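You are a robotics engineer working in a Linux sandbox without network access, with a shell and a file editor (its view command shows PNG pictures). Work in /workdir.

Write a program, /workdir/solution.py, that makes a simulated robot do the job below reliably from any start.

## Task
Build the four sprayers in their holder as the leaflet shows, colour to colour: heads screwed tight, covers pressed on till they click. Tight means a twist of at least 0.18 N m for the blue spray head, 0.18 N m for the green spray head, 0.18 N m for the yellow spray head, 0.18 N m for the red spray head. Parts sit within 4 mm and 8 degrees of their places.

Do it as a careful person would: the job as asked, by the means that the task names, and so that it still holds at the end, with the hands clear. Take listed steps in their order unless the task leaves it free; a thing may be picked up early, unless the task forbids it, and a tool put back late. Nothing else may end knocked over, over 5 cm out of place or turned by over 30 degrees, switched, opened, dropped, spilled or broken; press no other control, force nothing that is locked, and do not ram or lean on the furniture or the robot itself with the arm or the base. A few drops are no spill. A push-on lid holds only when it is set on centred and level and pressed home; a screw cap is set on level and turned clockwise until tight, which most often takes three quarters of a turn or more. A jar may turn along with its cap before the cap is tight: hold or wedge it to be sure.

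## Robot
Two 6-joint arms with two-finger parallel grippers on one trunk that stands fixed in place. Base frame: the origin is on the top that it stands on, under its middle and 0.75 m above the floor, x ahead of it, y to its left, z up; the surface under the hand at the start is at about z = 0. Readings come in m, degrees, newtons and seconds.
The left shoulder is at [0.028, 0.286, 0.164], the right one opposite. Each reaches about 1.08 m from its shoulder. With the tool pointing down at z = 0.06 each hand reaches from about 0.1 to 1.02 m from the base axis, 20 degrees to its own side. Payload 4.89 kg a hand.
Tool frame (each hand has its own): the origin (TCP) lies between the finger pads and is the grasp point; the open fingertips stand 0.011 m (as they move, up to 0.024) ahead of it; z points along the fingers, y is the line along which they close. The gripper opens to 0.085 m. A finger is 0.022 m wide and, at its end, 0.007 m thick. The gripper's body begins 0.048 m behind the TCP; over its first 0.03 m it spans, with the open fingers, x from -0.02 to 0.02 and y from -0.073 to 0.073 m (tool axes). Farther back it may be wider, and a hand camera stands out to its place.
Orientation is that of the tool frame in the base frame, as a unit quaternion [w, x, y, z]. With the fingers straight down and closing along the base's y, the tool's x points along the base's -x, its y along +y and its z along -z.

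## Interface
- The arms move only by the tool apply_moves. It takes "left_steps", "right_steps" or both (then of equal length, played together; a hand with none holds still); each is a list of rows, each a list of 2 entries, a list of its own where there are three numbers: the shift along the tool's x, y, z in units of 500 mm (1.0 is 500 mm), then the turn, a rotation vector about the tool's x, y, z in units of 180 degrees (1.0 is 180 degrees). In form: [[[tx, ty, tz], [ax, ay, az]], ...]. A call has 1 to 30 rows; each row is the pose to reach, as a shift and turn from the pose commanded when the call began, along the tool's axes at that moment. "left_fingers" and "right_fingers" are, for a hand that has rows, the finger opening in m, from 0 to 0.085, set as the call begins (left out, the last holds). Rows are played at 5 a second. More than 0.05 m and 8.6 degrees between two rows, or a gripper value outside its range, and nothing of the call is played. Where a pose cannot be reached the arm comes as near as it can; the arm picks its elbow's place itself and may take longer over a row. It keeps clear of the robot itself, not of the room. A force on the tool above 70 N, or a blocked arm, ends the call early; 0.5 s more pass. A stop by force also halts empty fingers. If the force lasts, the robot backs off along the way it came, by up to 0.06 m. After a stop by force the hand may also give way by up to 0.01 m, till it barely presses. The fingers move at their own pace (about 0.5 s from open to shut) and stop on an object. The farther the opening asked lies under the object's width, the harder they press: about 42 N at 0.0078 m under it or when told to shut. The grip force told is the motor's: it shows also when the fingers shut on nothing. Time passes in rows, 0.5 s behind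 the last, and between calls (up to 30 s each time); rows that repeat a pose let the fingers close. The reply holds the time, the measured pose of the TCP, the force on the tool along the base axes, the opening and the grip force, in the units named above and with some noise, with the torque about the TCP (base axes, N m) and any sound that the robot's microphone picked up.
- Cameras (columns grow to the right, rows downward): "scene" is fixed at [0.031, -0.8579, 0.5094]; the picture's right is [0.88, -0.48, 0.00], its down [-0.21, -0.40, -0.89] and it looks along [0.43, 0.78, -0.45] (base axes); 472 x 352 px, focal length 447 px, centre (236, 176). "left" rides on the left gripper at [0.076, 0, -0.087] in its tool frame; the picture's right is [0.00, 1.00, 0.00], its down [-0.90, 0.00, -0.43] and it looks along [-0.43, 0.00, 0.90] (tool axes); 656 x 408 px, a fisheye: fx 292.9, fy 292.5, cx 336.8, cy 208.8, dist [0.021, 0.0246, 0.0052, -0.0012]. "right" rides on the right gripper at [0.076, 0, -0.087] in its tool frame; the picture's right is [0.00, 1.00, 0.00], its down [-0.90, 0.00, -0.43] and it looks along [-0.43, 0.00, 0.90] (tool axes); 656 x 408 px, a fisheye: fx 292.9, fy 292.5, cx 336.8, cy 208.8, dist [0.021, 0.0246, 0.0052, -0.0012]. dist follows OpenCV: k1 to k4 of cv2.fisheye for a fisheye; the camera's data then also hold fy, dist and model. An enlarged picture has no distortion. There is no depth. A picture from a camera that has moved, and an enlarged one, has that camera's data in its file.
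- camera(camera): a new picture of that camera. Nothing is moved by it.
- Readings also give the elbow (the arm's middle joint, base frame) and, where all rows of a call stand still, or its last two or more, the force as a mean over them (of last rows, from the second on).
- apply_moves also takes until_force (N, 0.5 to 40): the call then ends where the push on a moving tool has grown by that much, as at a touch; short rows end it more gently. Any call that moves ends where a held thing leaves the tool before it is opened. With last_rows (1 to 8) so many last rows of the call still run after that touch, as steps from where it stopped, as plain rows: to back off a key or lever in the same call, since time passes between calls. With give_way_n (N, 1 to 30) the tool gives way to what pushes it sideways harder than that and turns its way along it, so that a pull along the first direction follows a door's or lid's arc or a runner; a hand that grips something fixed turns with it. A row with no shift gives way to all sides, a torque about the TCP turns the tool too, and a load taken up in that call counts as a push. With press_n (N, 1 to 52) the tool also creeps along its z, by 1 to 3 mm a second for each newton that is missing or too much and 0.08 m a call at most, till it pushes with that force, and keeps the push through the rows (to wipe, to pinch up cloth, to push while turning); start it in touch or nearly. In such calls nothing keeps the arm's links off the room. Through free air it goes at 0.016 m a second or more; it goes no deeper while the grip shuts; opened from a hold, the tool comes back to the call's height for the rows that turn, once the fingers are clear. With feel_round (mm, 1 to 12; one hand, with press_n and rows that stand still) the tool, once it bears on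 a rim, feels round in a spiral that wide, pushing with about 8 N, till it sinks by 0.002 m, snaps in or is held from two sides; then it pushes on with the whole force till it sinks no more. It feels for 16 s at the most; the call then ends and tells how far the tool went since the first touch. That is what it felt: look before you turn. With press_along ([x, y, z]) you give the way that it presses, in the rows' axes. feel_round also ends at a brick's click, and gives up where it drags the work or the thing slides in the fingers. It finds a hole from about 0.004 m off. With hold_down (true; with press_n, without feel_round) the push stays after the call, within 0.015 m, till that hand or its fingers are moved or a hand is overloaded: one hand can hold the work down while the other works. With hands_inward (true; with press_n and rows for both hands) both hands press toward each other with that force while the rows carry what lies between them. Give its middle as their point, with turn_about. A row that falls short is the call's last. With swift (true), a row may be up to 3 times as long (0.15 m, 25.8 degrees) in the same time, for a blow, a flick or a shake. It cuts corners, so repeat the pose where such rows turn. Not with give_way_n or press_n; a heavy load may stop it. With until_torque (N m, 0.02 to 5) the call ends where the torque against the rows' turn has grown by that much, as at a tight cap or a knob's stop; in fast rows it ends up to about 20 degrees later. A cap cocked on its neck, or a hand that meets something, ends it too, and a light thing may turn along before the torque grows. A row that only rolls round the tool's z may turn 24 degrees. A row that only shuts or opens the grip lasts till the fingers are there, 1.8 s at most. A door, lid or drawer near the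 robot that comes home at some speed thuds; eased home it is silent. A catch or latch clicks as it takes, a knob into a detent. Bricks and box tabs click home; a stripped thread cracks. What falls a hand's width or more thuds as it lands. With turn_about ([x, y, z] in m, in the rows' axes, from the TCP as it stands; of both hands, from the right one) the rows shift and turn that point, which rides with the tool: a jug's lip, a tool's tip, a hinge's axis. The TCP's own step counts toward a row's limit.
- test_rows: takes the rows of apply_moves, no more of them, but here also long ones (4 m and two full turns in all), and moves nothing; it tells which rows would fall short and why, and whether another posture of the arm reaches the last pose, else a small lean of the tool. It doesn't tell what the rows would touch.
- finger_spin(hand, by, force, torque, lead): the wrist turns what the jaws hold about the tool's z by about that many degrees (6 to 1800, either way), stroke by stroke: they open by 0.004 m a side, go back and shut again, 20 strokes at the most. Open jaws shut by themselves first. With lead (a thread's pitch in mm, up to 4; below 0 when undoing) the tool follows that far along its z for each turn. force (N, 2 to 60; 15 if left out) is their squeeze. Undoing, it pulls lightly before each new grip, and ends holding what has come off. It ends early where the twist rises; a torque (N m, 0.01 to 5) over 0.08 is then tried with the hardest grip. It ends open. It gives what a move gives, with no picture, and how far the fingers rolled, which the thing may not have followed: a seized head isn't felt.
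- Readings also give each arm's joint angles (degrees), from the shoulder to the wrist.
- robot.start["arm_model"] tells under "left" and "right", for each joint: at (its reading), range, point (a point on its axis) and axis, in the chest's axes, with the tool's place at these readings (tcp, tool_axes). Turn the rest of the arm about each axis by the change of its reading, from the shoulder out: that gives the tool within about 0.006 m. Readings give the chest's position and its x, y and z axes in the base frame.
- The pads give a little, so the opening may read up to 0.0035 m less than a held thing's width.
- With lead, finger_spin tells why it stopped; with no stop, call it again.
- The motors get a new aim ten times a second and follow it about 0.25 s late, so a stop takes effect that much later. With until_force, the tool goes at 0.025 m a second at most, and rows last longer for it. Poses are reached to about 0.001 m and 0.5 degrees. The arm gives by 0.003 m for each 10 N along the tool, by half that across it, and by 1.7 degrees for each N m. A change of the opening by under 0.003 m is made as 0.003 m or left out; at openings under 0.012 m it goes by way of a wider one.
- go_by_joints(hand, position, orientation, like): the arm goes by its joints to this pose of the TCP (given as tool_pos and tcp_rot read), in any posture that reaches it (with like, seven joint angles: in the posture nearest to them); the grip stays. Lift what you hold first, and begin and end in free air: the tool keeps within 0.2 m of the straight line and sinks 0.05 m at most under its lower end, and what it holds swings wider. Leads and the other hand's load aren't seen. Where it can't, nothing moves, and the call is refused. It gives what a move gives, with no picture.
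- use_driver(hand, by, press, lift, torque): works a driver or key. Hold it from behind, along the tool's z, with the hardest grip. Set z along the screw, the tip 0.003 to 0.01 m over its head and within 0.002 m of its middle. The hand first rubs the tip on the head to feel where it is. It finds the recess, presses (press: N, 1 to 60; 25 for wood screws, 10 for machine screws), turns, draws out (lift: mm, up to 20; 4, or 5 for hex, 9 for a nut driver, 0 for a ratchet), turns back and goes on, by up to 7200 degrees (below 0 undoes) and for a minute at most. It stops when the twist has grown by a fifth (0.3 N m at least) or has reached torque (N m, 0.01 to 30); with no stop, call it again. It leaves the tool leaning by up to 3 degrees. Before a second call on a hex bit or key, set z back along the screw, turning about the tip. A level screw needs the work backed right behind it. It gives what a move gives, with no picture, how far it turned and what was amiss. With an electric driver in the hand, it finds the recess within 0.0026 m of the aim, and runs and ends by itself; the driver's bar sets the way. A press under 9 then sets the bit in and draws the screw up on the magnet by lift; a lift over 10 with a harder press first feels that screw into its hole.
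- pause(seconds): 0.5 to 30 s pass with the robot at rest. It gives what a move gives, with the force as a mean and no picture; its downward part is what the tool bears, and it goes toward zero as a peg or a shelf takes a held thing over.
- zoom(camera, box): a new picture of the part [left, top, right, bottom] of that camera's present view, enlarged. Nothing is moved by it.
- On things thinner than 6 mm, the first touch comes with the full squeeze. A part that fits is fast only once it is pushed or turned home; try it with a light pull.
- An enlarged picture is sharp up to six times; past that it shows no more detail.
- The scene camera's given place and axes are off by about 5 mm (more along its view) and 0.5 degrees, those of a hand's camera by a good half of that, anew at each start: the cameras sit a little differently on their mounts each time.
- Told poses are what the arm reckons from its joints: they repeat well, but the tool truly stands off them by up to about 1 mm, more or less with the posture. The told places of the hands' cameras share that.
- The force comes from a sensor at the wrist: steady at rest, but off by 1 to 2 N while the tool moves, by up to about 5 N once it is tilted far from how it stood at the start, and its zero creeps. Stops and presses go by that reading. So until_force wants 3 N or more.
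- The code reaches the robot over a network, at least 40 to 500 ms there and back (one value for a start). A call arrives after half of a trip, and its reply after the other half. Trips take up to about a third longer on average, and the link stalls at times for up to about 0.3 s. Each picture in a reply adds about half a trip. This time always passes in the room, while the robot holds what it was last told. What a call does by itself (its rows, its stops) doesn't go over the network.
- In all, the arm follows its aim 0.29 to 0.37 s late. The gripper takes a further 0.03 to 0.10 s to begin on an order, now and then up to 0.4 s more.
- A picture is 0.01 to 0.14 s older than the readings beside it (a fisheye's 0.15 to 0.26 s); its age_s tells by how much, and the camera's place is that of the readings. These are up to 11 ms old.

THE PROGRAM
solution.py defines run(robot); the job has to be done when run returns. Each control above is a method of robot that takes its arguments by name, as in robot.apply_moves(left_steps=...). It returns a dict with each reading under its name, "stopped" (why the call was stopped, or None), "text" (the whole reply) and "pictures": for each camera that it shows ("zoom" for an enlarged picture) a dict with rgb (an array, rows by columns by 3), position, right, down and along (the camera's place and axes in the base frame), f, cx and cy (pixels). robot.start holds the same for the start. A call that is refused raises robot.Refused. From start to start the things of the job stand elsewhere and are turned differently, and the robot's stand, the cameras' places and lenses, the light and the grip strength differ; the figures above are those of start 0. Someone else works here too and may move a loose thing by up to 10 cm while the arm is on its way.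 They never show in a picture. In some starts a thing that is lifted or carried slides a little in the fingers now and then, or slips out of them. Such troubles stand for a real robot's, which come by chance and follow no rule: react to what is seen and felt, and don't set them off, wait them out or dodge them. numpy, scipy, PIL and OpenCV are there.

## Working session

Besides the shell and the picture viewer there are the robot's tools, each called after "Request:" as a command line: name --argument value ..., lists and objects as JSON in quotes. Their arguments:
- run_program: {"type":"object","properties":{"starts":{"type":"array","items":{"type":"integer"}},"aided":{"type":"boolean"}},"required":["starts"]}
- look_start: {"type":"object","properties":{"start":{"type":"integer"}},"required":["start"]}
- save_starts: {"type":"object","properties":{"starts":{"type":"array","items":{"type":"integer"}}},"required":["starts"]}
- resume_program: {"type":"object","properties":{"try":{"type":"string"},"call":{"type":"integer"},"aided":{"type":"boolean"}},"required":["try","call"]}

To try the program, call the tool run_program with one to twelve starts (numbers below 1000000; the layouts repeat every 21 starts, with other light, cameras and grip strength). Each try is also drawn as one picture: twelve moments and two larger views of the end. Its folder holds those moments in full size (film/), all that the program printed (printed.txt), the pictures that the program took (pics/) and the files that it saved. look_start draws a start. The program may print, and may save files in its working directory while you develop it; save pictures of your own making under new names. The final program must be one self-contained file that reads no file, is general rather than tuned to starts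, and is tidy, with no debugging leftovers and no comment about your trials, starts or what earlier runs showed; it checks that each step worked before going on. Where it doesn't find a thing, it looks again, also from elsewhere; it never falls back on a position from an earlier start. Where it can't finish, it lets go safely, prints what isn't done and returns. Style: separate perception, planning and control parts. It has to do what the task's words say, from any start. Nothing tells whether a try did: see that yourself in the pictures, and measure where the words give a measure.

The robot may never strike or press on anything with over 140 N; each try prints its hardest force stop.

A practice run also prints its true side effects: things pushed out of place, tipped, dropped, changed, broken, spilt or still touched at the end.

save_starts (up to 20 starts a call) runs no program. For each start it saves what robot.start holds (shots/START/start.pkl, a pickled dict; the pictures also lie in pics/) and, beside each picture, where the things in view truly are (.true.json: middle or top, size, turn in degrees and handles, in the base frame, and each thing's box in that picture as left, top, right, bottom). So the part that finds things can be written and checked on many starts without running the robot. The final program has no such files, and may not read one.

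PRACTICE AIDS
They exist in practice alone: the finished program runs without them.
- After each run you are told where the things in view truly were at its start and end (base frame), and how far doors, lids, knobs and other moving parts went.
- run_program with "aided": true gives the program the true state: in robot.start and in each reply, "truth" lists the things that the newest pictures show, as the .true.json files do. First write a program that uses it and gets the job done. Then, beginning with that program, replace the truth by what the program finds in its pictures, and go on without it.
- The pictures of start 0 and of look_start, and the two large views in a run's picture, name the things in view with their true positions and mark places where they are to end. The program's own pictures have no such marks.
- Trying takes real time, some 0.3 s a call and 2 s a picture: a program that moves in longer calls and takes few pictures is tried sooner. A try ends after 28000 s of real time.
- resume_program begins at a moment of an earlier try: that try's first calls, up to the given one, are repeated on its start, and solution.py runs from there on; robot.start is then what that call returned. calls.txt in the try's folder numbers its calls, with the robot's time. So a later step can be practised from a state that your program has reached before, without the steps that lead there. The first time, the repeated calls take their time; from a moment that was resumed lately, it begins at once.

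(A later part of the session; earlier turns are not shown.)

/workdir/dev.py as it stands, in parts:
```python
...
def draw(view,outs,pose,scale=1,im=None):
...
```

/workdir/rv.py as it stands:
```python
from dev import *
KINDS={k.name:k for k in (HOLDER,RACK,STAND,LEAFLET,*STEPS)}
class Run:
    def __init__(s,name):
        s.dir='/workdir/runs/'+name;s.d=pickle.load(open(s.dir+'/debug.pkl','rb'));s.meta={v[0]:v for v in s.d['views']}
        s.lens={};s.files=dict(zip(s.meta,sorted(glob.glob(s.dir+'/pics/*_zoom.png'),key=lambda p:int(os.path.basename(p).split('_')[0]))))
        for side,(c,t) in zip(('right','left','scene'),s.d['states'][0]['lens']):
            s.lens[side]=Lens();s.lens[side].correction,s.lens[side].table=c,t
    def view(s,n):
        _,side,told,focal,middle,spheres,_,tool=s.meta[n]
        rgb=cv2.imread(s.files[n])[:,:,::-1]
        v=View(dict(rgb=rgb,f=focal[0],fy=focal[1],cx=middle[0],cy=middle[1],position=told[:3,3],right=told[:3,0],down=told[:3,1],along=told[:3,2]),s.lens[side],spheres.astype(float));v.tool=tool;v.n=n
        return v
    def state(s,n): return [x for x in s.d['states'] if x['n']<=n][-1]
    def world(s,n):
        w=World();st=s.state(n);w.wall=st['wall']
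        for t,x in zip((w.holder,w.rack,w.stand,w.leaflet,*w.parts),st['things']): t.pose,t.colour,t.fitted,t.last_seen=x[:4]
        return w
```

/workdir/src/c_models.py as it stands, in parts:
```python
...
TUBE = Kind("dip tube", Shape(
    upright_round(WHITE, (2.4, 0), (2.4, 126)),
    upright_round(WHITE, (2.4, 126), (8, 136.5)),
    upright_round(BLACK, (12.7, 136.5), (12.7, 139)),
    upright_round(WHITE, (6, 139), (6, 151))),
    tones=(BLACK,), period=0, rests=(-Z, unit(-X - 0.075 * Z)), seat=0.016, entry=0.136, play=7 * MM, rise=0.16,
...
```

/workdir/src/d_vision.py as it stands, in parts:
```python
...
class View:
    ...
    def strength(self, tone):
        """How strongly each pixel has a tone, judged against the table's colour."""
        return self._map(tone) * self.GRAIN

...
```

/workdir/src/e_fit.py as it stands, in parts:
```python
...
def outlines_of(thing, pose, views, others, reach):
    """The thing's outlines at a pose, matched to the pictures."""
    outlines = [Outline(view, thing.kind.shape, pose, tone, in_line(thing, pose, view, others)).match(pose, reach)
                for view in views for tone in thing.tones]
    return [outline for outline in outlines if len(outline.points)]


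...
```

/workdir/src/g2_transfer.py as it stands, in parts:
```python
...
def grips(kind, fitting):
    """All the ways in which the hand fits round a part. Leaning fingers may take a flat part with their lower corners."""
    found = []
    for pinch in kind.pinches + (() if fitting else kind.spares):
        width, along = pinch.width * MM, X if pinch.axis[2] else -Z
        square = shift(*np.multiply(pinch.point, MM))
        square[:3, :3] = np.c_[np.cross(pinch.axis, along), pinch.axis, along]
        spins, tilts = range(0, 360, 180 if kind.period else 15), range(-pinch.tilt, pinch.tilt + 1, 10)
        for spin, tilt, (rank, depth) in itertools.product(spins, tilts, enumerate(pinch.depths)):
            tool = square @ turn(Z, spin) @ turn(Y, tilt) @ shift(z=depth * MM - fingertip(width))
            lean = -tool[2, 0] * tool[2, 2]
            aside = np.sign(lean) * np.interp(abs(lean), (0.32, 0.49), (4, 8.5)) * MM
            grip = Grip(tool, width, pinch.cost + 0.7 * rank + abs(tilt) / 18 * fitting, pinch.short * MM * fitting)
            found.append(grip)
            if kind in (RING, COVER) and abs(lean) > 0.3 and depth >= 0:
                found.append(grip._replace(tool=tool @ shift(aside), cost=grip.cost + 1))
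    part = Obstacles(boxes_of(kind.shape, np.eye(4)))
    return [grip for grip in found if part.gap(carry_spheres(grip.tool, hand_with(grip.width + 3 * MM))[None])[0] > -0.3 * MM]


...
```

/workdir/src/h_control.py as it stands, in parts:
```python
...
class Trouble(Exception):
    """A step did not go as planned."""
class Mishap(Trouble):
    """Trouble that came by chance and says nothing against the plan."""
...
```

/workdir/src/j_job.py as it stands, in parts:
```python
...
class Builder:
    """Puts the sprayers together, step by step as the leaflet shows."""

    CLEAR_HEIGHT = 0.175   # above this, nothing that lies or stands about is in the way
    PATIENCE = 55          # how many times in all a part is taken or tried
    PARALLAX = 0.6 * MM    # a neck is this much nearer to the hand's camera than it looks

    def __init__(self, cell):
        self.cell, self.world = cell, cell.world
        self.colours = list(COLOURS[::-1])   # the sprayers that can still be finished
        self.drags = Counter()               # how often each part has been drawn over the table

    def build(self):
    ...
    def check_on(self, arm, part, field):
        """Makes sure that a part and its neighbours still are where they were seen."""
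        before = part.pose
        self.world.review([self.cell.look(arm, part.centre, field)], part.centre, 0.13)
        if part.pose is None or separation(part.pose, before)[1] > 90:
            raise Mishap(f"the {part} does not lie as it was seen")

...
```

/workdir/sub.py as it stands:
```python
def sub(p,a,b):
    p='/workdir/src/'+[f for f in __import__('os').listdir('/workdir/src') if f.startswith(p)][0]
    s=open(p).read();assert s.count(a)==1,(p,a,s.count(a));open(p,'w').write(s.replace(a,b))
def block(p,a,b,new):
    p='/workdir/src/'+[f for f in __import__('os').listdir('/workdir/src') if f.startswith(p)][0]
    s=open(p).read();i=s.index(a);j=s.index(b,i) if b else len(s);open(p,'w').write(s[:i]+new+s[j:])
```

```bash
cd /workdir && sed -n 1,175p src/c_models.py
```

```text
def upright_round(tone, *profile, hole=None, at=(0, 0)):
    return Solid(spindle(*profile, at=at), tone, hole=hole and spindle(*hole), corner=99)


# A place at which the fingers can close on a part: the middle between the two contacts (mm, in the
# part's axes), the closing axis, the width there (mm), how far past that middle the fingertips may
# go (mm, best first), a cost that ranks it among the part's other pinches, how far the fingers may
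# lean, and how far short of the seat they stop (mm), so that the part slides the rest of the way.
Pinch = namedtuple("Pinch", "point axis width depths cost tilt short", defaults=(180, 0))


@dataclass(eq=False)
class Kind:
    """A kind of thing. A part's origin is the middle of its foot, and z is up when it is fitted."""
    name: str
    shape: Shape
    tones: tuple = (OWN,)     # the tones by which it is seen
    period: float = 360       # it looks the same after this turn about z
    rests: tuple = (-Z,)      # directions that can point down when it lies about, the handiest first
    pinches: tuple = ()       # the pinches by which it can be fitted
    spares: tuple = ()        # those that are only good for moving it about
    seat: float = 0.0         # height of its origin above the table once it is fitted
    bears: float = 0.0        # how far above its seat it comes to rest before it is turned or pressed
    entry: float = 0.0        # how far above its seat it catches if it is off centre
    play: float = 0.0         # it goes on from at least one point of a grid this fine
    rise: float = 0.06        # how far above its seat it is clear of everything that it enters
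    slant: float = 60         # how far the tool may lean when it is fitted


POCKET_PITCH = 109.6 * MM
STRIPS = Kind("colour strips", Shape(*(Solid(slab((-30, 30), (-37, -27.7), (38.7, 39)) + (k - 1.5) * POCKET_PITCH * X, colour)
                                       for k, colour in enumerate(COLOURS))), tones=COLOURS)
HOLDER = Kind("holder", Shape(
    Solid(slab((-213, 213), (-39, 39), (0, 38.7)), GREY), Solid(slab((-233, 233), (-12, 12), (0, 9)), GREY),
    *STRIPS.shape.solids), tones=COLOURS)
RACK = Kind("tube rack", Shape(
    Solid(slab((-129, 129), (-24, 24), (0, 8)), GREY),
    *(upright_round(GREY, (8.5, 8), (8.5, 58), at=(68.3 * (k - 1.5), 0)) for k in range(4)), spacing=3 * MM),
    tones=(GREY,), period=180)
STAND = Kind("head stand", Shape(
    Solid(slab((-129, 129), (-39.3, 39.3), (0, 8)), GREY),
    *(Solid(rounded(27, 47, 13, (8, 24)) + 68.3 * (k - 1.5) * MM * X, CLEAR, corner=13) for k in range(4)), spacing=3 * MM),
    tones=(GREY,), period=180)

# The leaflet leans back from the middle of its foot. Its dark print and its blank paper are given as
# lines on the sheet: from and to across it, and the height, in mm.
LEAFLET_LEAN = turn(Y, 30)
LEAFLET = Kind("leaflet", Shape(Solid(carry(LEAFLET_LEAN, slab((0, 3), (-208, 208), (0, 302))), WHITE), spacing=0.05))
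LEAFLET_INK = ((-195, 195, 283), (-195, 195, 291), (-190, -115, 204), (12, 88, 70), (12, 88, 62), (112, 192, 62))
LEAFLET_PAPER = ((-190, 190, 232), (-190, 190, 150), (-190, -115, 178), (12, 190, 110), (112, 192, 82), (12, 190, 30))

BOTTLE = Kind("bottle", Shape(
    Solid(rounded(56.2, 44.2, 13, (47, 96)), OWN, sleeve=True, corner=13),
    Solid(rounded(56, 44, 13, (0, 110)), CLEAR, corner=13),
    Solid(rounded(44, 38, 15, (110, 118)), CLEAR, corner=15),
    upright_round(CLEAR, (13.7, 118), (13.7, 146))),
    period=180, rests=(-Z, -Y, -X), seat=0.006, entry=0.033, play=2.5 * MM,
    pinches=(Pinch((0, 0, 92), Y, 44, (9, 2), 0), Pinch((0, 0, 92), X, 56, (9, 2), 0.6),
             Pinch((0, 0, 132), Y, 27, (9,), 3), Pinch((0, 0, 132), X, 27, (9,), 3),
             Pinch((0, 0, 132), unit(X + Y), 27, (9,), 3), Pinch((0, 0, 132), unit(X - Y), 27, (9,), 3)),
    spares=(Pinch((0, 0, 45), Y, 44, (9,), 2), Pinch((0, 0, 45), X, 56, (9,), 2)))
RING = Kind("neck ring", Shape(upright_round(OWN, (20.7, 0), (20.7, 11), hole=((14.65, 0), (14.65, 11)))),
            period=0, rests=(-Z, -X), seat=0.122, entry=0.03, play=1.2 * MM,
            pinches=(Pinch((0, 0, 5.5), Y, 41.4, (2.5, 0), 0), Pinch((0, 0, 5.5), Y, 41.4, (-2,), 1.4, tilt=20)))
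TUBE = Kind("dip tube", Shape(
    upright_round(WHITE, (2.4, 0), (2.4, 126)),
    upright_round(WHITE, (2.4, 126), (8, 136.5)),
    upright_round(BLACK, (12.7, 136.5), (12.7, 139)),
    upright_round(WHITE, (6, 139), (6, 151))),
    tones=(BLACK,), period=0, rests=(-Z, unit(-X - 0.075 * Z)), seat=0.016, entry=0.136, play=7 * MM, rise=0.16,
    pinches=(Pinch((0, 0, 146), Y, 12, (3.5,), 0, tilt=20), Pinch((0, 0, 108), Y, 4.8, (6, 2.5, 0), 1, short=50),
             Pinch((0, 0, 80), Y, 4.8, (6, 2.5, 0), 2.5, short=78)),
    spares=(Pinch((0, 0, 50), Y, 4.8, (4, 2), 3), Pinch((0, 0, 20), Y, 4.8, (4, 2), 3.5)))
HEAD = Kind("spray head", Shape(
    upright_round(OWN, (17.5, 0), (17.5, 18.8), (17.1, 22.2)),
    upright_round(OWN, (12.25, 22.2), (12.25, 33.6)),
    Solid(np.r_[slab((-22.7, 31.1), (-10.75, 10.75), (33.6, 33.7)), slab((-27.6, 35.9), (-12, 12), (46.4, 46.5))], OWN),
    Solid(slab((26.3, 34.4), (-6, 6), (20, 33.6)), WHITE),
    Solid(np.r_[slab((26.3, 34.4), (-6, 6), (20, 20.1)), slab((39, 43), (-6.75, 6.75), (4, 4.1))], WHITE),
    Solid(slab((-15.5, 23.65), (-7.85, 7.85), (46.5, 57.3), 0.8), WHITE),
    Solid(slab((36, 50.4), (-7.85, 7.85), (35, 50.2), 0.8), WHITE)),
    rests=(-Z, unit(-X - 0.22 * Z), unit(Y + 0.18 * Z), unit(-Y + 0.18 * Z), unit(X - 0.24 * Z), Z),
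    seat=0.134, bears=5.5 * MM, entry=0.0195, play=1.2 * MM, slant=5,
    pinches=(Pinch((0, 0, 40), Y, 24, (7, 4), 0),),
    spares=(Pinch((25, 0, 41), Y, 24, (5,), 1.5), Pinch((-17, 0, 41), Y, 24, (5,), 1.5), Pinch((0, 0, 10), Y, 35, (6,), 1.5),
            Pinch((11.4, 0, 44), X, 78, (8, 5, 2), 3), Pinch((0, 0, 28.6), Z, 57.3, (12, 7), 3)))
COVER = Kind("pump cover", Shape(Solid(slab((-30.4, 30.4), (-13.1, 13.1), (0, 15.5), 1.2), OWN)),
             period=180, rests=(-Z, -Y, -X, Z), seat=0.181, bears=1.3 * MM, entry=0.01, play=2 * MM, rise=0.05, slant=20,
             pinches=(Pinch((0, 0, 8), Y, 26.2, (5, 2), 0),),
             spares=(Pinch((0, 0, 8), X, 60.8, (5, 2), 2), *(Pinch((x, 0, 8), Y, 26.2, (5, 2), 1.5) for x in (-20, 20))))
HOLLOW = np.array([19.6, 7.9]) * MM   # half the length and width of the opening in a cover's underside
STEPS = (BOTTLE, RING, TUBE, HEAD, COVER)


@dataclass(eq=False)
class Thing:
    kind: Kind
    colour: str = ""
    pose: np.ndarray = None   # None while its place is not known
    fitted: bool = False
    last_pose: np.ndarray = None

    def forget(self):
        self.last_pose, self.pose, self.fitted = self.pose, None, False

    def __str__(self):
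        return f"{self.colour} {self.kind.name}".strip()

    @property
    def tones(self):
        return tuple(self.colour if tone == OWN else tone for tone in self.kind.tones)

    @property
    def corners(self):
        return carry(self.pose, self.kind.shape.corners)

    @property
    def centre(self):
        return carry(self.last_pose if self.pose is None else self.pose, self.kind.shape.centre)


def resting(shape, down, yaw=0.0, level=0.0):
    """The pose of a shape that lies with the given direction down, its centre above the origin."""
    axis = np.cross(down, -Z)
    pose = turn(Z, yaw) @ turn(unit(axis) if axis.any() else X, angle_between(down, -Z))
    centre = carry(pose, shape.centre)
    return shift(-centre[0], -centre[1], level - carry(pose, shape.corners)[:, 2].min()) @ pose


def balls(start, end, count, radius):
    """A row of spheres (x, y, z, radius) from start to end."""
    centres = np.linspace(start, end, count, axis=-2)
    return np.concatenate([centres, np.full((*centres.shape[:-1], 1), radius)], -1)


def finger_joint(opening):
    """Where the joint behind a finger pad stands in the tool's y and z, in mm."""
    swing = opening / MM / 2 - 5.7
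    return np.array([0, 13.2 + swing, np.sqrt(57.5 ** 2 - swing ** 2) - 77.5])


def fingertip(opening):
    """How far the fingertips stand ahead of the TCP."""
    return (finger_joint(opening)[2] + 44.5) * MM


@lru_cache(maxsize=None)
def hand_spheres(opening):
    """The gripper and its camera as spheres in the tool frame."""
    half, tip, joint = opening / MM / 2, fingertip(opening) / MM, finger_joint(opening)
    knuckle = joint + [0, 18, -6.5]
    root = np.array([0, 55.2, -63.5]) + np.array([0, 6.9, -23.8]) * opening / 0.085
    finger = np.concatenate(
        [balls((x, half + 3.75, tip - 3.75), (x, half + 3.75, tip - 33.75), 5, 3.75) for x in (-7.25, 0, 7.25)]
        + [balls((0, half + 7.5, tip - 12.5), (0, half + 7.5, tip - 36), 4, 7.5), balls(knuckle, root, 4, 10)]
        + [balls(joint + x * X, knuckle + x * X, 2, 7.5) for x in (-7, 7)]
        + [balls(joint + x * X, (x, 13.2, -77.5), 5, 6.5) for x in (-12, 12)])
    body = np.concatenate([
        balls((0, -10, -69.5), (0, 10, -69.5), 2, 20), balls((0, -28, -92), (0, 28, -92), 2, 28),
        balls((0, 0, -112), (0, 0, -150), 2, 40), balls((-40, 0, -104), (79, 0, -103), 4, 27)])
    return np.concatenate([finger, finger * [1, -1, 1, 1], body]) * MM


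def carry_spheres(poses, spheres):
    """Spheres carried by one pose or by an array of poses."""
    centres = spheres[:, :3] @ np.swapaxes(poses[..., :3, :3], -1, -2) + poses[..., None, :3, 3]
    return np.concatenate([centres, np.broadcast_to(spheres[:, 3:], (*centres.shape[:-1], 1))], -1)


class Linkage:
    """One six-joint arm, elbow up. The left one is the mirror image of the right one."""

    UPPER, FORE, OFFSET, WRIST, TOOL = 0.425, 0.392, 0.134, 0.1, 0.242
```

```bash
cd /workdir && sed -n 175,260p src/c_models.py | head -5; grep -n "shunned" -B8 -A6 src/g1_planning.py; grep -n "does not lie" runs/052_start96/log.txt; n=$(grep -n "blue bottle does not lie" runs/052_start96/log.txt | head -1 | cut -d: -f1); sed -n "$((n-9)),$((n+62))p" runs/052_start96/log.txt | grep -v "detect" | cut -c1-170
```

```text
    UPPER, FORE, OFFSET, WRIST, TOOL = 0.425, 0.392, 0.134, 0.1, 0.242
    LOW, HIGH = np.array([-130, -60, 12, -60, 18, -172]), np.array([160, 105, 156, 265, 162, 172])

    def __init__(self, side, start):
        self.side = side
235-        working = self.linkage.bulk(self.linkage.solve([pose, shift(z=LIFT) @ pose])).reshape(-1, 4)
236-        gap = sphere_gap(self._berths, working).max(initial=0)
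237-        return 25 * max(0.1 - gap, 0) if gap > ARM_PAD + LINK_GAP + 3 * MM else np.inf
238-
239-    def effort(self, poses, wariness=5.0):
240-        """What it costs to work with the tool at each of some poses, and more where that has given trouble."""
241-        here, above = (self.linkage.strain(self.linkage.solve(shift(z=rise) @ poses)) for rise in (0, 0.11))
242-        costs = slant_of(poses) / 25 + here + np.fmin(above, 2)
243:        for linkage, pose in self.world.shunned:
244-            if linkage is self.linkage:
245-                near = np.linalg.norm((poses - pose)[..., :3, 3], axis=-1) < 0.02
246-                costs[near & (np.linalg.norm((poses - pose)[..., :3, :3], axis=(-1, -2)) < 0.6)] += wariness
247-        return costs
248-
249-
115:!! TROUBLE the blue bottle does not lie as it was seen
148:!! TROUBLE the blue bottle does not lie as it was seen
179:!! TROUBLE the blue bottle does not lie as it was seen
  #78 zoom left
     fit green bottle 48/60 moved [1.4 -0.1 0.0] [0.0 -0.0 -0.9] ERR [1.8 -0.2 0.2] yaw -0.9 tilt 0.0/0
== advance bottle ['blue'] after call 78 cpu 56
-- pick blue bottle [203 -139 73] left cost 0.4 slant 0 w 44 open 64 release 64 to [295.4 143.6 6.2]
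  #79 t166 l 10 fingers=0.064 [202.9 -139.4 182.0] yaw -99.3 F [-0.3 0.1 0.6] Tz 0.01 w 63.9 0 q -37   
  #80 zoom left
     fit blue bottle 24/60 moved [2.7 0.0 0.0] [-0.0 0.0 -1.4] ERR [1.6 -0.3 -0.0] yaw -0.7 tilt 0.0/0
     fit yellow neck ring 96/96 moved [-0.6 0.1 0.0] [-0.0 0.0 2.2] ERR [-0.1 -1.3 -0.5] yaw 0.0 tilt 0.0/0
     fit green neck ring 91/153 moved [-0.1 0.1 -0.0] [0.0 0.0 0.8] ERR [0.5 -0.8 -0.5] yaw 0.0 tilt 0.0/0
!! TROUBLE the blue bottle does not lie as it was seen
  #81 t169 l 2  [202.6 -138.9 223.2] yaw -99.3 F [-0.5 0.2 -0.3] Tz -0.02 w 63.9 0 q -37   
== advance bottle ['blue'] after call 81 cpu 57
  #82 t172 l 10  [417.3 58.8 381.7] yaw -67.0 F [0.3 0.2 0.2] Tz 0.03 w 63.9 0 q -37   
  #83 t177 r 21  [176.2 -155.6 339.0] yaw 29.5 F [-0.2 0.0 0.3] Tz 0.00 w 85.1 0 q 8   
     off by [-0.7 -1.3 -1.0] 0.7 deg
  #84 zoom right
  #85 t180 r 6  [302.3 -290.8 339.2] yaw -0.0 F [0.1 -0.1 -0.3] Tz -0.02 w 85.1 0 q -1   
     off by [-0.6 -1.5 -0.8] 0.3 deg
  #86 zoom right
     fit yellow neck ring 226/312 moved [0.4 -0.8 -0.0] [-0.0 0.0 -0.3] ERR [0.3 -2.1 -0.5] yaw 0.0 tilt 0.0/0
     fit green neck ring 282/282 moved [0.5 -0.9 0.0] [0.0 0.0 1.6] ERR [1.0 -1.6 -0.5] yaw 0.0 tilt 0.0/0
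     fit red neck ring 312/312 moved [-0.5 -1.4 -0.0] [-0.0 0.0 -3.5] ERR [1.3 -2.4 -0.5] yaw 0.0 tilt 0.0/0
     fit red pump cover 262/265 moved [-0.2 -1.0 0.0] [-0.0 0.0 0.3] 
     fit dip tube 66/66 moved [-0.2 -0.2 0.0] [0.0 -0.0 0.0] ERR [-0.0 -1.5 0.5] yaw 0.0 tilt 0.0/1
  #87 t186 r 11  [123.0 22.3 338.4] yaw 59.9 F [0.5 -0.2 0.0] Tz -0.01 w 85.1 0 q 5   
  #88 zoom right
     fit yellow neck ring 380/460 moved [0.1 0.1 -0.0] [-0.0 0.0 -1.6] ERR [0.4 -2.0 -0.5] yaw 0.0 tilt 0.0/0
     fit green neck ring 436/436 moved [0.1 0.1 0.0] [0.0 0.0 0.9] ERR [1.1 -1.6 -0.5] yaw 0.0 tilt 0.0/0
     fit red neck ring 447/449 moved [0.1 0.2 -0.0] [-0.0 -0.0 0.0] ERR [1.4 -2.2 -0.5] yaw 0.0 tilt 0.0/0
     fit red pump cover 393/397 moved [0.1 0.2 -0.0] [-0.0 0.0 -0.2] 
     fit dip tube 66/66 moved [0.0 0.0 0.0] [0.0 -0.0 0.0] ERR [-0.0 -1.5 0.5] yaw 0.0 tilt 0.0/1
-- searched blue bottle calls 7 at [204 -140 73] tilt 0  | true [204 -139 73] tilt 0
== advance bottle ['blue'] after call 88 cpu 59
-- pick blue bottle [204 -140 73] left cost 0.3 slant 0 w 44 open 64 release 64 to [295.4 143.6 6.2]
  #89 t195 r 14  [-149.6 -155.5 486.1] yaw 105.1 F [0.3 0.9 0.0] Tz 0.00 w 85.1 0 q -0   
  #90 t198 l 11 fingers=0.064 [204.0 -140.3 181.9] yaw -100.0 F [0.3 -0.1 0.1] Tz 0.01 w 63.9 0 q -38   
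  #91 zoom left
     fit blue bottle 17/60 moved [2.0 0.9 0.0] [0.0 0.0 -1.0] ERR [2.1 -0.2 0.0] yaw -0.9 tilt 0.0/0
     fit yellow neck ring 96/96 moved [-0.5 0.8 0.0] [-0.0 0.0 2.9] ERR [-0.1 -1.1 -0.5] yaw 0.0 tilt 0.0/0
     fit green neck ring 91/153 moved [-0.5 1.2 -0.0] [0.0 0.0 -0.1] ERR [0.5 -0.4 -0.5] yaw 0.0 tilt 0.0/0
!! TROUBLE the blue bottle does not lie as it was seen
  #92 t200 l 2  [204.0 -140.0 223.0] yaw -100.0 F [0.1 0.1 -0.6] Tz -0.01 w 63.9 0 q -38   
== advance bottle ['blue'] after call 92 cpu 60
  #93 t204 l 10  [417.8 58.9 381.8] yaw -67.7 F [-0.2 0.3 0.1] Tz 0.00 w 63.9 0 q -38   
  #94 t208 r 16  [178.1 -155.1 339.8] yaw 29.9 F [0.7 0.6 0.0] Tz 0.00 w 85.1 0 q 9   
  #95 zoom right
  #96 t212 r 6  [304.1 -290.1 339.4] yaw -0.2 F [0.4 0.2 -0.4] Tz -0.01 w 85.1 0 q -1   
  #97 zoom right
     fit yellow neck ring 231/312 moved [0.1 -1.1 -0.0] [-0.0 0.0 1.1] ERR [0.0 -2.3 -0.5] yaw 0.0 tilt 0.0/0
     fit green neck ring 286/286 moved [0.4 -1.3 -0.0] [-0.0 0.0 0.7] ERR [0.9 -1.7 -0.5] yaw 0.0 tilt 0.0/0
     fit red neck ring 312/312 moved [-0.1 -0.3 -0.0] [-0.0 -0.0 3.5] ERR [1.3 -2.4 -0.5] yaw 0.0 tilt 0.0/0
     fit red pump cover 265/265 moved [-0.3 -0.3 0.0] [-0.0 0.0 0.1] 
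     fit dip tube 68/69 moved [-0.1 -0.0 -0.0] [-0.0 -0.0 -0.0] ERR [-0.2 -1.5 0.5] yaw 0.0 tilt 0.0/1
  #98 t218 r 11  [124.2 21.1 339.9] yaw 59.9 F [0.6 0.0 0.1] Tz -0.01 w 85.1 0 q 4   
  #99 zoom right
     fit yellow neck ring 381/463 moved [0.1 0.2 -0.0] [-0.0 0.0 0.9] ERR [0.1 -2.1 -0.5] yaw 0.0 tilt 0.0/0
     fit green neck ring 437/437 moved [0.0 0.1 -0.0] [0.0 0.0 -1.0] ERR [0.9 -1.6 -0.5] yaw 0.0 tilt 0.0/0
     fit red neck ring 449/449 moved [-0.0 0.2 -0.0] [-0.0 -0.0 0.3] ERR [1.3 -2.2 -0.5] yaw 0.0 tilt 0.0/0
     fit red pump cover 397/397 moved [0.0 0.3 -0.0] [-0.0 -0.0 -0.2] 
     fit dip tube 68/69 moved [-0.0 -0.0 -0.0] [-0.0 -0.0 -0.0] ERR [-0.2 -1.5 0.5] yaw 0.0 tilt 0.0/1
-- searched blue bottle calls 7 at [204 -140 73] tilt 0  | true [204 -139 73] tilt 0
== advance bottle ['blue'] after call 99 cpu 63
-- pick blue bottle [204 -140 73] left cost 0.3 slant 0 w 44 open 64 release 64 to [295.4 143.6 6.2]
  #100 t230 r 14  [-150.1 -157.0 486.5] yaw 105.0 F [0.5 -0.2 -0.1] Tz 0.01 w 85.1 0 q 0   
  #101 t233 l 11 fingers=0.064 [204.3 -139.6 182.2] yaw -99.7 F [0.1 0.1 0.4] Tz 0.02 w 63.9 0 q -38   
  #102 zoom left
     fit blue bottle 15/60 moved [1.8 1.1 0.0] [0.0 -0.0 -1.5] ERR [1.6 -0.0 0.0] yaw -1.2 tilt 0.0/0
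     fit yellow neck ring 96/96 moved [-0.1 0.9 0.0] [-0.0 0.0 -3.7] ERR [0.0 -1.2 -0.5] yaw 0.0 tilt 0.0/0
```

```bash
cd /workdir && cat dev.py | head -60; cat > t.py <<'E'
from rv import *
R=Run('052_start96');w=R.world(78)
b=[p for p in w.parts if str(p)=='blue bottle'][0]
v=R.view(80)
im=draw(v,[b])
s=v.strength('blue');m=np.clip(s/0.4*255,0,255).astype(np.uint8)
cv2.imwrite('m.png',np.hstack([v.rgb[:,:,::-1],cv2.cvtColor(m,cv2.COLOR_GRAY2BGR)]))
E
OMP_NUM_THREADS=1 python t.py
```

```text
import glob,os,json,pickle,sys,time
for _f in sorted(glob.glob('/workdir/src/*.py')): exec(compile(open(_f).read(),_f,'exec'))
from tools import montage,loadpic,P,plane_view
np.set_printoptions(precision=4,suppress=True,linewidth=200)
def table_of(rgb):
    l=log_colour(rgb).reshape(-1,3);d=l[:,0]-l[:,2];k=(l[:,1]>np.percentile(l[:,1],45))&(d<0.6)
    k&=d>np.percentile(d[k],40)
    return np.median(l[k],0)
def draw(view,outs,pose,scale=1,im=None):
    im=cv2.resize(view.rgb,None,fx=scale,fy=scale,interpolation=cv2.INTER_CUBIC) if im is None else im
    for o in outs:
        px=view.project(carry(pose,o.points))
        for p,t,f in zip(px,o.target,o.found):
            c=lambda a:tuple(((a+0.5)*scale*16-8).astype(int).tolist())
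            cv2.circle(im,c(p),16,(255,0,255) if f else (255,255,255),-1,cv2.LINE_AA,4)
            if f: cv2.line(im,c(p),c(t),(0,255,255),1,cv2.LINE_AA,4)
    return im
def pv(v,o,u,w,ur,vr,res,**k):
    p=dict(rgb=v.rgb,position=v.pose[:3,3],right=v.pose[:3,0],down=v.pose[:3,1],along=v.pose[:3,2],f=v.focal[0],cx=v.middle[0],cy=v.middle[1])
    return plane_view(p,o,u,w,ur,vr,res,**k)
def survey(i):
    f=glob.glob(f'/workdir/runs/0[12][09]_start{i}/shots.pkl')[0];shots=pickle.load(open(f,'rb'))
    lens={s:Lens() for s in('left','right')};views={s:[View(p,lens[s],sp) for k,p,sp in shots if k==s] for s in lens};hs=[]
    for s in('right','left'):
        lens[s].table=table_colour(views[s]);h=Thing(HOLDER,pose=spot_holder(views[s]));calibrate(lens[s],views[s],h);hs.append(h)
    return views['right']+views['left'],hs[0]
def truth(i):
    pts={}
    for f in glob.glob(f'/workdir/shots/{i}/pics/*.true.json'):
        for t in json.load(open(f))['things']: pts[(t['name'],tuple(np.round(t['centre'],2)))]=t
    return list(pts.values())
SETS=[0,1,2,3,4,7,8,9,13,14,19]
def world_of(i,fresh=False):
    f=f'/workdir/tmp/world{i}.pkl'
    w=World()
    if not fresh and os.path.exists(f):
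        d=pickle.load(open(f,'rb'));w.wall=d['wall']
        for t,p in zip((w.holder,w.rack,w.stand,w.leaflet,*w.parts),d['poses']): t.pose=p
        return w,None
    views,w.holder=survey(i);w.find_leaflet(views);w.find_wall(views);w.detect(views,[w.stand,w.rack,*w.parts])
    pickle.dump(dict(wall=w.wall,poses=[t.pose for t in (w.holder,w.rack,w.stand,w.leaflet,*w.parts)]),open(f,'wb'))
    return w,views
def tilt(p): return angle_between(p[:3,2],Z)
def compare(w,tr):
    out=[]
    for t in w.parts:
        if t.pose is None: out.append(f'{t}: MISSING');continue
        c=[x for x in tr if x['name'].split()[-1]==t.kind.name.split()[-1] and x['name'].startswith(t.colour)]
        if not c:
            if tilt(t.pose)>1 or t.pose[2,3]>0.001: out.append(f'{t}: ? {t.centre.round(3)} tilt {tilt(t.pose):.0f} z {t.pose[2,3]*1000:.0f}')
            continue
        x=min(c,key=lambda x:np.linalg.norm(t.centre-x['centre']));e=(t.centre-x['centre'])*1000
        dy=wrapped(heading(t.pose)-x['yaw'],t.kind.period) if t.kind.period else 0
        if np.abs(e).max()>1.8 or abs(dy)>2.5 or abs(tilt(t.pose)-x['tilt'])>2: out.append(f'{t}: err {e.round(1)} yaw {dy:.0f} tilt {tilt(t.pose):.0f}/{x["tilt"]}')
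    return out
def crop(view,point,size=0.07,out=220):
    c=view.project(point);r=np.linalg.norm(view.project(point+size*unit(np.cross(X,point-view.pose[:3,3])))-c)
    return c,r
def closeup(view,thing,pose,others=(),size=0.055,out=230,tone=None,reach=1.5):
    pt=carry(pose,marked_point(thing.kind));c,r=crop(view,pt,size);s=out/(2*r);M=np.c_[np.eye(2)*s,(0.5-(c-r))*s-0.5]Traceback (most recent call last):
  File "/workdir/t.py", line 5, in <module>
    im=draw(v,[b])
TypeError: draw() missing 1 required positional argument: 'pose'
```

```bash
cd /workdir && cat > t.py <<'E'
from rv import *
R=Run('052_start96');w=R.world(78)
b=[p for p in w.parts if str(p)=='blue bottle'][0]
v=R.view(80)
im=draw(v,outlines_of(b,b.pose,[v],w.known,0.005),b.pose)
s=v.strength('blue');m=np.clip(s/0.4*255,0,255).astype(np.uint8)
cv2.imwrite('m.png',np.hstack([im[:,:,::-1],cv2.cvtColor(m,cv2.COLOR_GRAY2BGR)]))
E
OMP_NUM_THREADS=1 python t.py
```

```text
(no output)
```

View /workdir/m.png

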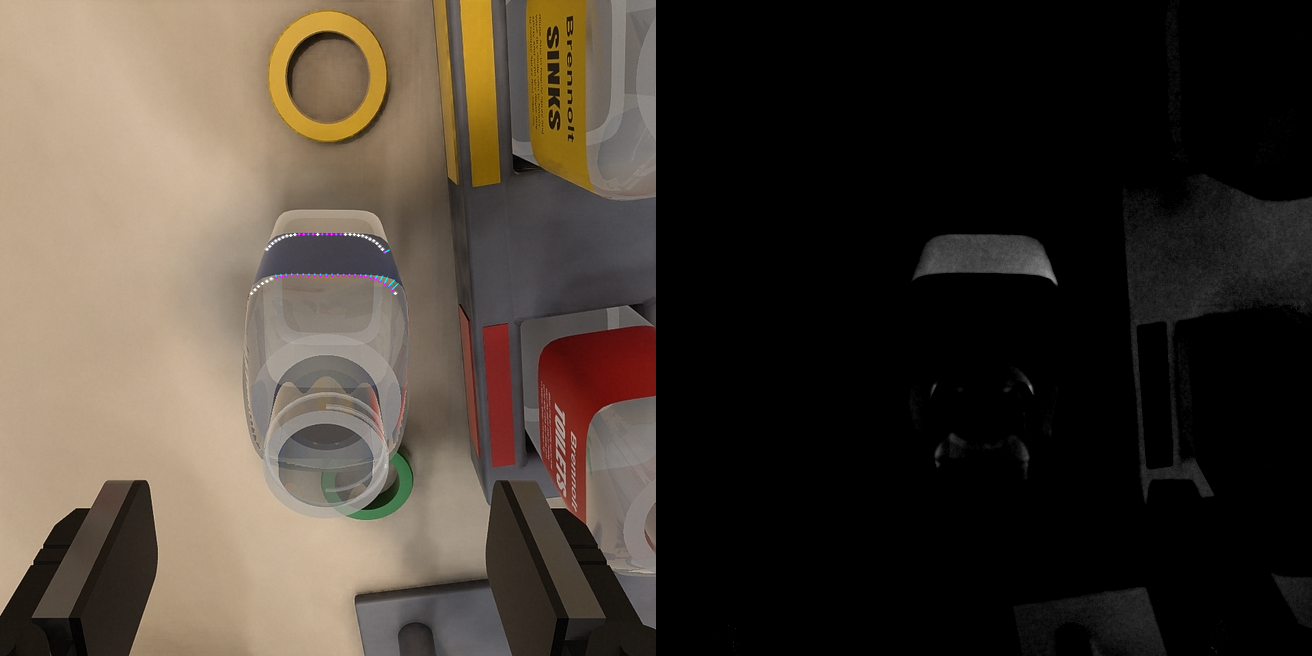

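```bash
cd /workdir && cat > t.py <<'E'
from sub import *
sub('j_','raise Mishap(f"the {part} does not lie as it was seen")','raise Trouble(f"the {part} does not lie as it was seen")')
sub('j_','PATIENCE = 55          # how many times in all a part is taken or tried','PATIENCE = 110         # how many times in all a part is taken, tried or looked for')
sub('g2','''            found.append(grip)
''','''            if kind is not TUBE or depth > 0 or abs(lean) > 0.3:
                found.append(grip)
''')
E
python t.py; n=$(grep -n "pick yellow pump cover" runs/052_start91/log.txt | head -1 | cut -d: -f1); sed -n "$((n-1)),\$p" runs/052_start91/log.txt | grep -v "detect\|zoom" | cut -c1-170 | grep -nE -A14 "yellow pump cover" | head -90
```

```text
2:-- pick yellow pump cover [182 401 8] right cost 5.4 slant 30 w 61 open 81 release 81 to [540.0 -360.0 -0.0]
3-  #576 t1345 r 22 fingers=0.0808 [298.2 266.9 216.8] yaw 75.2 F [-0.1 1.2 -0.8] Tz 0.05 w 80.9 0 q -22   
4-  #577 t1349 r 13 fingers=0.0808 [266.3 376.9 161.1] yaw 164.0 F [-0.1 1.6 -1.5] Tz 0.12 w 80.9 0 q -108   
5:     fit yellow pump cover 132/132 moved [-1.1 -0.2 -0.0] [-0.0 -0.0 -0.4] 
6-     fit red pump cover 132/134 moved [0.3 -1.3 -0.0] [-0.0 -0.0 0.3] 
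7-  #579 t1351 r 4  [188.4 398.3 52.4] yaw 163.4 F [0.7 0.9 -1.4] Tz 0.09 w 80.9 0 q -102   
8:     fit yellow pump cover 132/134 moved [-0.2 -0.0 -0.0] [-0.0 -0.0 -0.0] 
9-  #581 t1353 r 1  [188.5 398.3 52.6] yaw 163.4 F [0.7 0.6 -1.4] Tz 0.07 w 80.9 0 q -102   
10-  #582 t1355 r 7 force=5 [188.4 398.5 22.5] yaw 163.4 F [0.2 1.2 -1.8] Tz 0.10 w 80.9 0 q -102   
11-  #583 t1357 r 1 fingers=0 [189.3 398.7 25.8] yaw 163.5 F [-1.0 -1.8 7.2] Tz 0.06 w 0.0 35 q -102   
12-  #584 t1359 r 1 fingers=0.0808 [189.3 398.5 25.6] yaw 163.5 F [0.1 1.2 -1.8] Tz 0.09 w 80.9 0 q -102   
13:!! TROUBLE the fingers did not close on the yellow pump cover as they should
14-  #585 t1361 r 6  [187.8 398.7 219.3] yaw 163.3 F [-0.1 2.0 -1.7] Tz 0.13 w 80.9 0 q -101   
15-== advance pump cover ['red', 'yellow', 'blue'] after call 585 cpu 116
16-  #586 t1366 r 19  [497.8 -163.7 382.0] yaw 104.8 F [-0.6 1.8 -0.4] Tz 0.00 w 80.9 0 q -90   
17-  #587 t1370 l 16  [280.4 251.1 339.8] yaw -0.1 F [-0.8 -0.7 -0.7] Tz 0.01 w 43.9 0 q 8   
18-  #589 t1374 l 10  [360.6 412.8 339.8] yaw 59.7 F [-0.8 -0.3 -0.7] Tz 0.01 w 43.9 0 q 35   
19-     fit red pump cover 144/144 moved [1.4 0.7 -0.0] [-0.0 -0.0 -0.7] 
20:-- searched yellow pump cover calls 5 at [134 438 8] tilt 0  | true None
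21-== advance pump cover ['red', 'yellow', 'blue'] after call 590 cpu 117
22--- pick blue pump cover [340 214 8] right cost 3.3 slant 10 w 26 open 46 release 46 to [140.0 200.0 -0.0]
23-  #591 t1389 l 19  [18.4 56.3 621.7] yaw -74.9 F [0.3 0.0 -0.4] Tz 0.01 w 43.9 0 q 0   
24-  #592 t1394 r 18 fingers=0.0462 [387.9 197.8 185.2] yaw -19.0 F [0.6 0.6 -0.4] Tz 0.03 w 46.8 0 q 66   
25-     fit blue pump cover 114/114 moved [0.7 0.5 0.0] [-0.0 -0.0 -0.1] ERR [-0.4 0.5 -0.2] yaw -0.2 tilt 0.0/0
26-  #594 t1396 r 4  [362.6 206.8 53.0] yaw -19.1 F [-0.1 0.6 -1.2] Tz 0.02 w 46.8 0 q 69   
27-     fit blue pump cover 105/105 moved [-0.5 0.1 -0.0] [0.0 0.0 0.1] ERR [-0.9 0.6 -0.2] yaw -0.1 tilt 0.0/0
28-  #596 t1398 r 1  [362.3 206.9 52.6] yaw -19.1 F [0.3 0.6 -0.7] Tz 0.02 w 46.8 0 q 69   
29-  #597 t1400 r 6 force=5 [361.6 206.6 27.4] yaw -19.1 F [0.1 0.4 -0.6] Tz 0.02 w 46.8 0 q 69   
30-  #598 t1402 r 1 fingers=0 [361.6 206.5 27.3] yaw -19.1 F [-0.1 1.0 0.0] Tz 0.03 w 27.1 44 q 68   
31-  #599 t1403 r 2  [361.4 207.0 93.5] yaw -19.0 F [0.2 1.1 -0.9] Tz 0.02 w 26.9 44 q 69   
32-  #600 t1407 r 12  [163.2 200.7 91.5] yaw -0.2 F [0.5 0.5 -0.6] Tz 0.01 w 26.9 44 q 64   
33-     fit blue pump cover 74/74 moved [-1.3 0.6 0.5] [0.0 -0.0 0.1] ERR [-0.0 0.4 -1.1] yaw -0.3 tilt 0.4/1
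34-     fit blue pump cover 73/74 moved [-1.4 0.6 0.7] [0.4 0.1 0.2] ERR [0.0 0.3 -1.3] yaw -0.3 tilt 0.7/1
--
83:     fit yellow pump cover 160/184 moved [-0.7 -0.1 -0.0] [-0.0 0.0 -0.5] 
84--- searched red pump cover calls 8 at [100 286 8] tilt 0  | true None
85-== advance pump cover ['red', 'yellow'] after call 639 cpu 135
86--- pick red pump cover [100 286 8] left cost 8.5 slant 50 w 26 open 46 release 46 to [160.0 -100.0 -0.0]
87-  #640 t1509 r 21  [192.4 -819.2 661.0] yaw -0.2 F [-0.4 0.9 0.0] Tz -0.01 w 0.0 27 q -90   
88-!! TROUBLE the left arm finds no free way
89-== advance pump cover ['red', 'yellow'] after call 640 cpu 140
90--- pick red pump cover [100 286 8] left cost 10.1 slant 40 w 61 open 81 release 81 to [160.0 -100.0 -0.0]
91-  #641 t1520 l 23 fingers=0.0808 [200.3 212.0 220.4] yaw 14.6 F [1.7 -1.1 -1.2] Tz 0.06 w 80.9 0 q 46   
92-  #642 t1525 l 20 fingers=0.0808 [156.5 222.6 127.3] yaw 131.7 F [2.0 -1.7 -2.1] Tz 0.09 w 80.9 0 q 171   
93-     fit red pump cover 132/132 moved [-0.9 1.5 -0.0] [0.0 -0.0 0.0] 
94-  #644 t1527 l 4  [101.3 284.9 51.5] yaw 131.8 F [2.6 -1.4 -2.5] Tz 0.15 w 80.9 0 q 168   
95-     fit red pump cover 131/132 moved [-0.0 -0.4 -0.0] [0.0 -0.0 -0.1] 
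96-  #646 t1529 l 1  [101.0 284.8 51.4] yaw 131.8 F [2.6 -1.3 -2.5] Tz 0.16 w 80.9 0 q 168   
97-  #647 t1532 l 7 force=5 [100.4 284.9 24.2] yaw 131.8 F [2.5 -2.0 -1.3] Tz 0.11 w 80.9 0 q 168   
--
109:     fit yellow pump cover 159/174 moved [0.2 0.1 -0.0] [-0.0 0.0 0.2] 
110--- searched red pump cover calls 4 at [125 279 8] tilt 0  | true None
111-== advance pump cover ['red', 'yellow'] after call 657 cpu 144
112--- pick red pump cover [125 279 8] right cost 4.8 slant 10 w 61 open 81 release 81 to [160.0 100.0 -0.0]
113-  #658 t1556 l 14  [18.6 57.2 621.9] yaw -75.0 F [0.2 -0.3 -0.6] Tz 0.00 w 0.0 31 q 0   
114-  #659 t1563 r 30 fingers=0.0808 [586.0 -3.2 328.2] yaw 82.8 F [0.2 1.2 -0.4] Tz -0.02 w 80.4 0 q -58   
115-  #660 t1567 r 15 fingers=0.0808 [136.7 252.3 180.9] yaw 115.2 F [0.5 1.0 -1.0] Tz 0.01 w 80.4 0 q -45   
116-     off by [-1.1 0.8 1.6] 0.1 deg
117-     fit red pump cover 132/132 moved [-0.7 -0.3 -0.0] [-0.0 0.0 -0.2] 
118-  #662 t1569 r 4  [124.8 277.1 54.6] yaw 115.2 F [0.2 1.2 0.0] Tz 0.01 w 80.4 0 q -43   
119-     off by [-0.5 0.8 1.9] 0.3 deg
120-     fit red pump cover 134/134 moved [-0.1 0.3 -0.0] [-0.0 0.0 -0.1] 
121-  #664 t1571 r 1  [124.7 277.1 53.4] yaw 114.6 F [-0.2 1.6 -0.5] Tz 0.00 w 80.4 0 q -43   
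122-  #665 t1573 r 7 force=5 [125.0 277.6 22.7] yaw 114.6 F [0.4 1.5 -0.8] Tz 0.02 w 80.4 0 q -43   
123-  #666 t1575 r 1 fingers=0 [125.0 277.6 22.7] yaw 114.6 F [0.8 1.0 -0.3] Tz 0.02 w 61.9 44 q -43   
```

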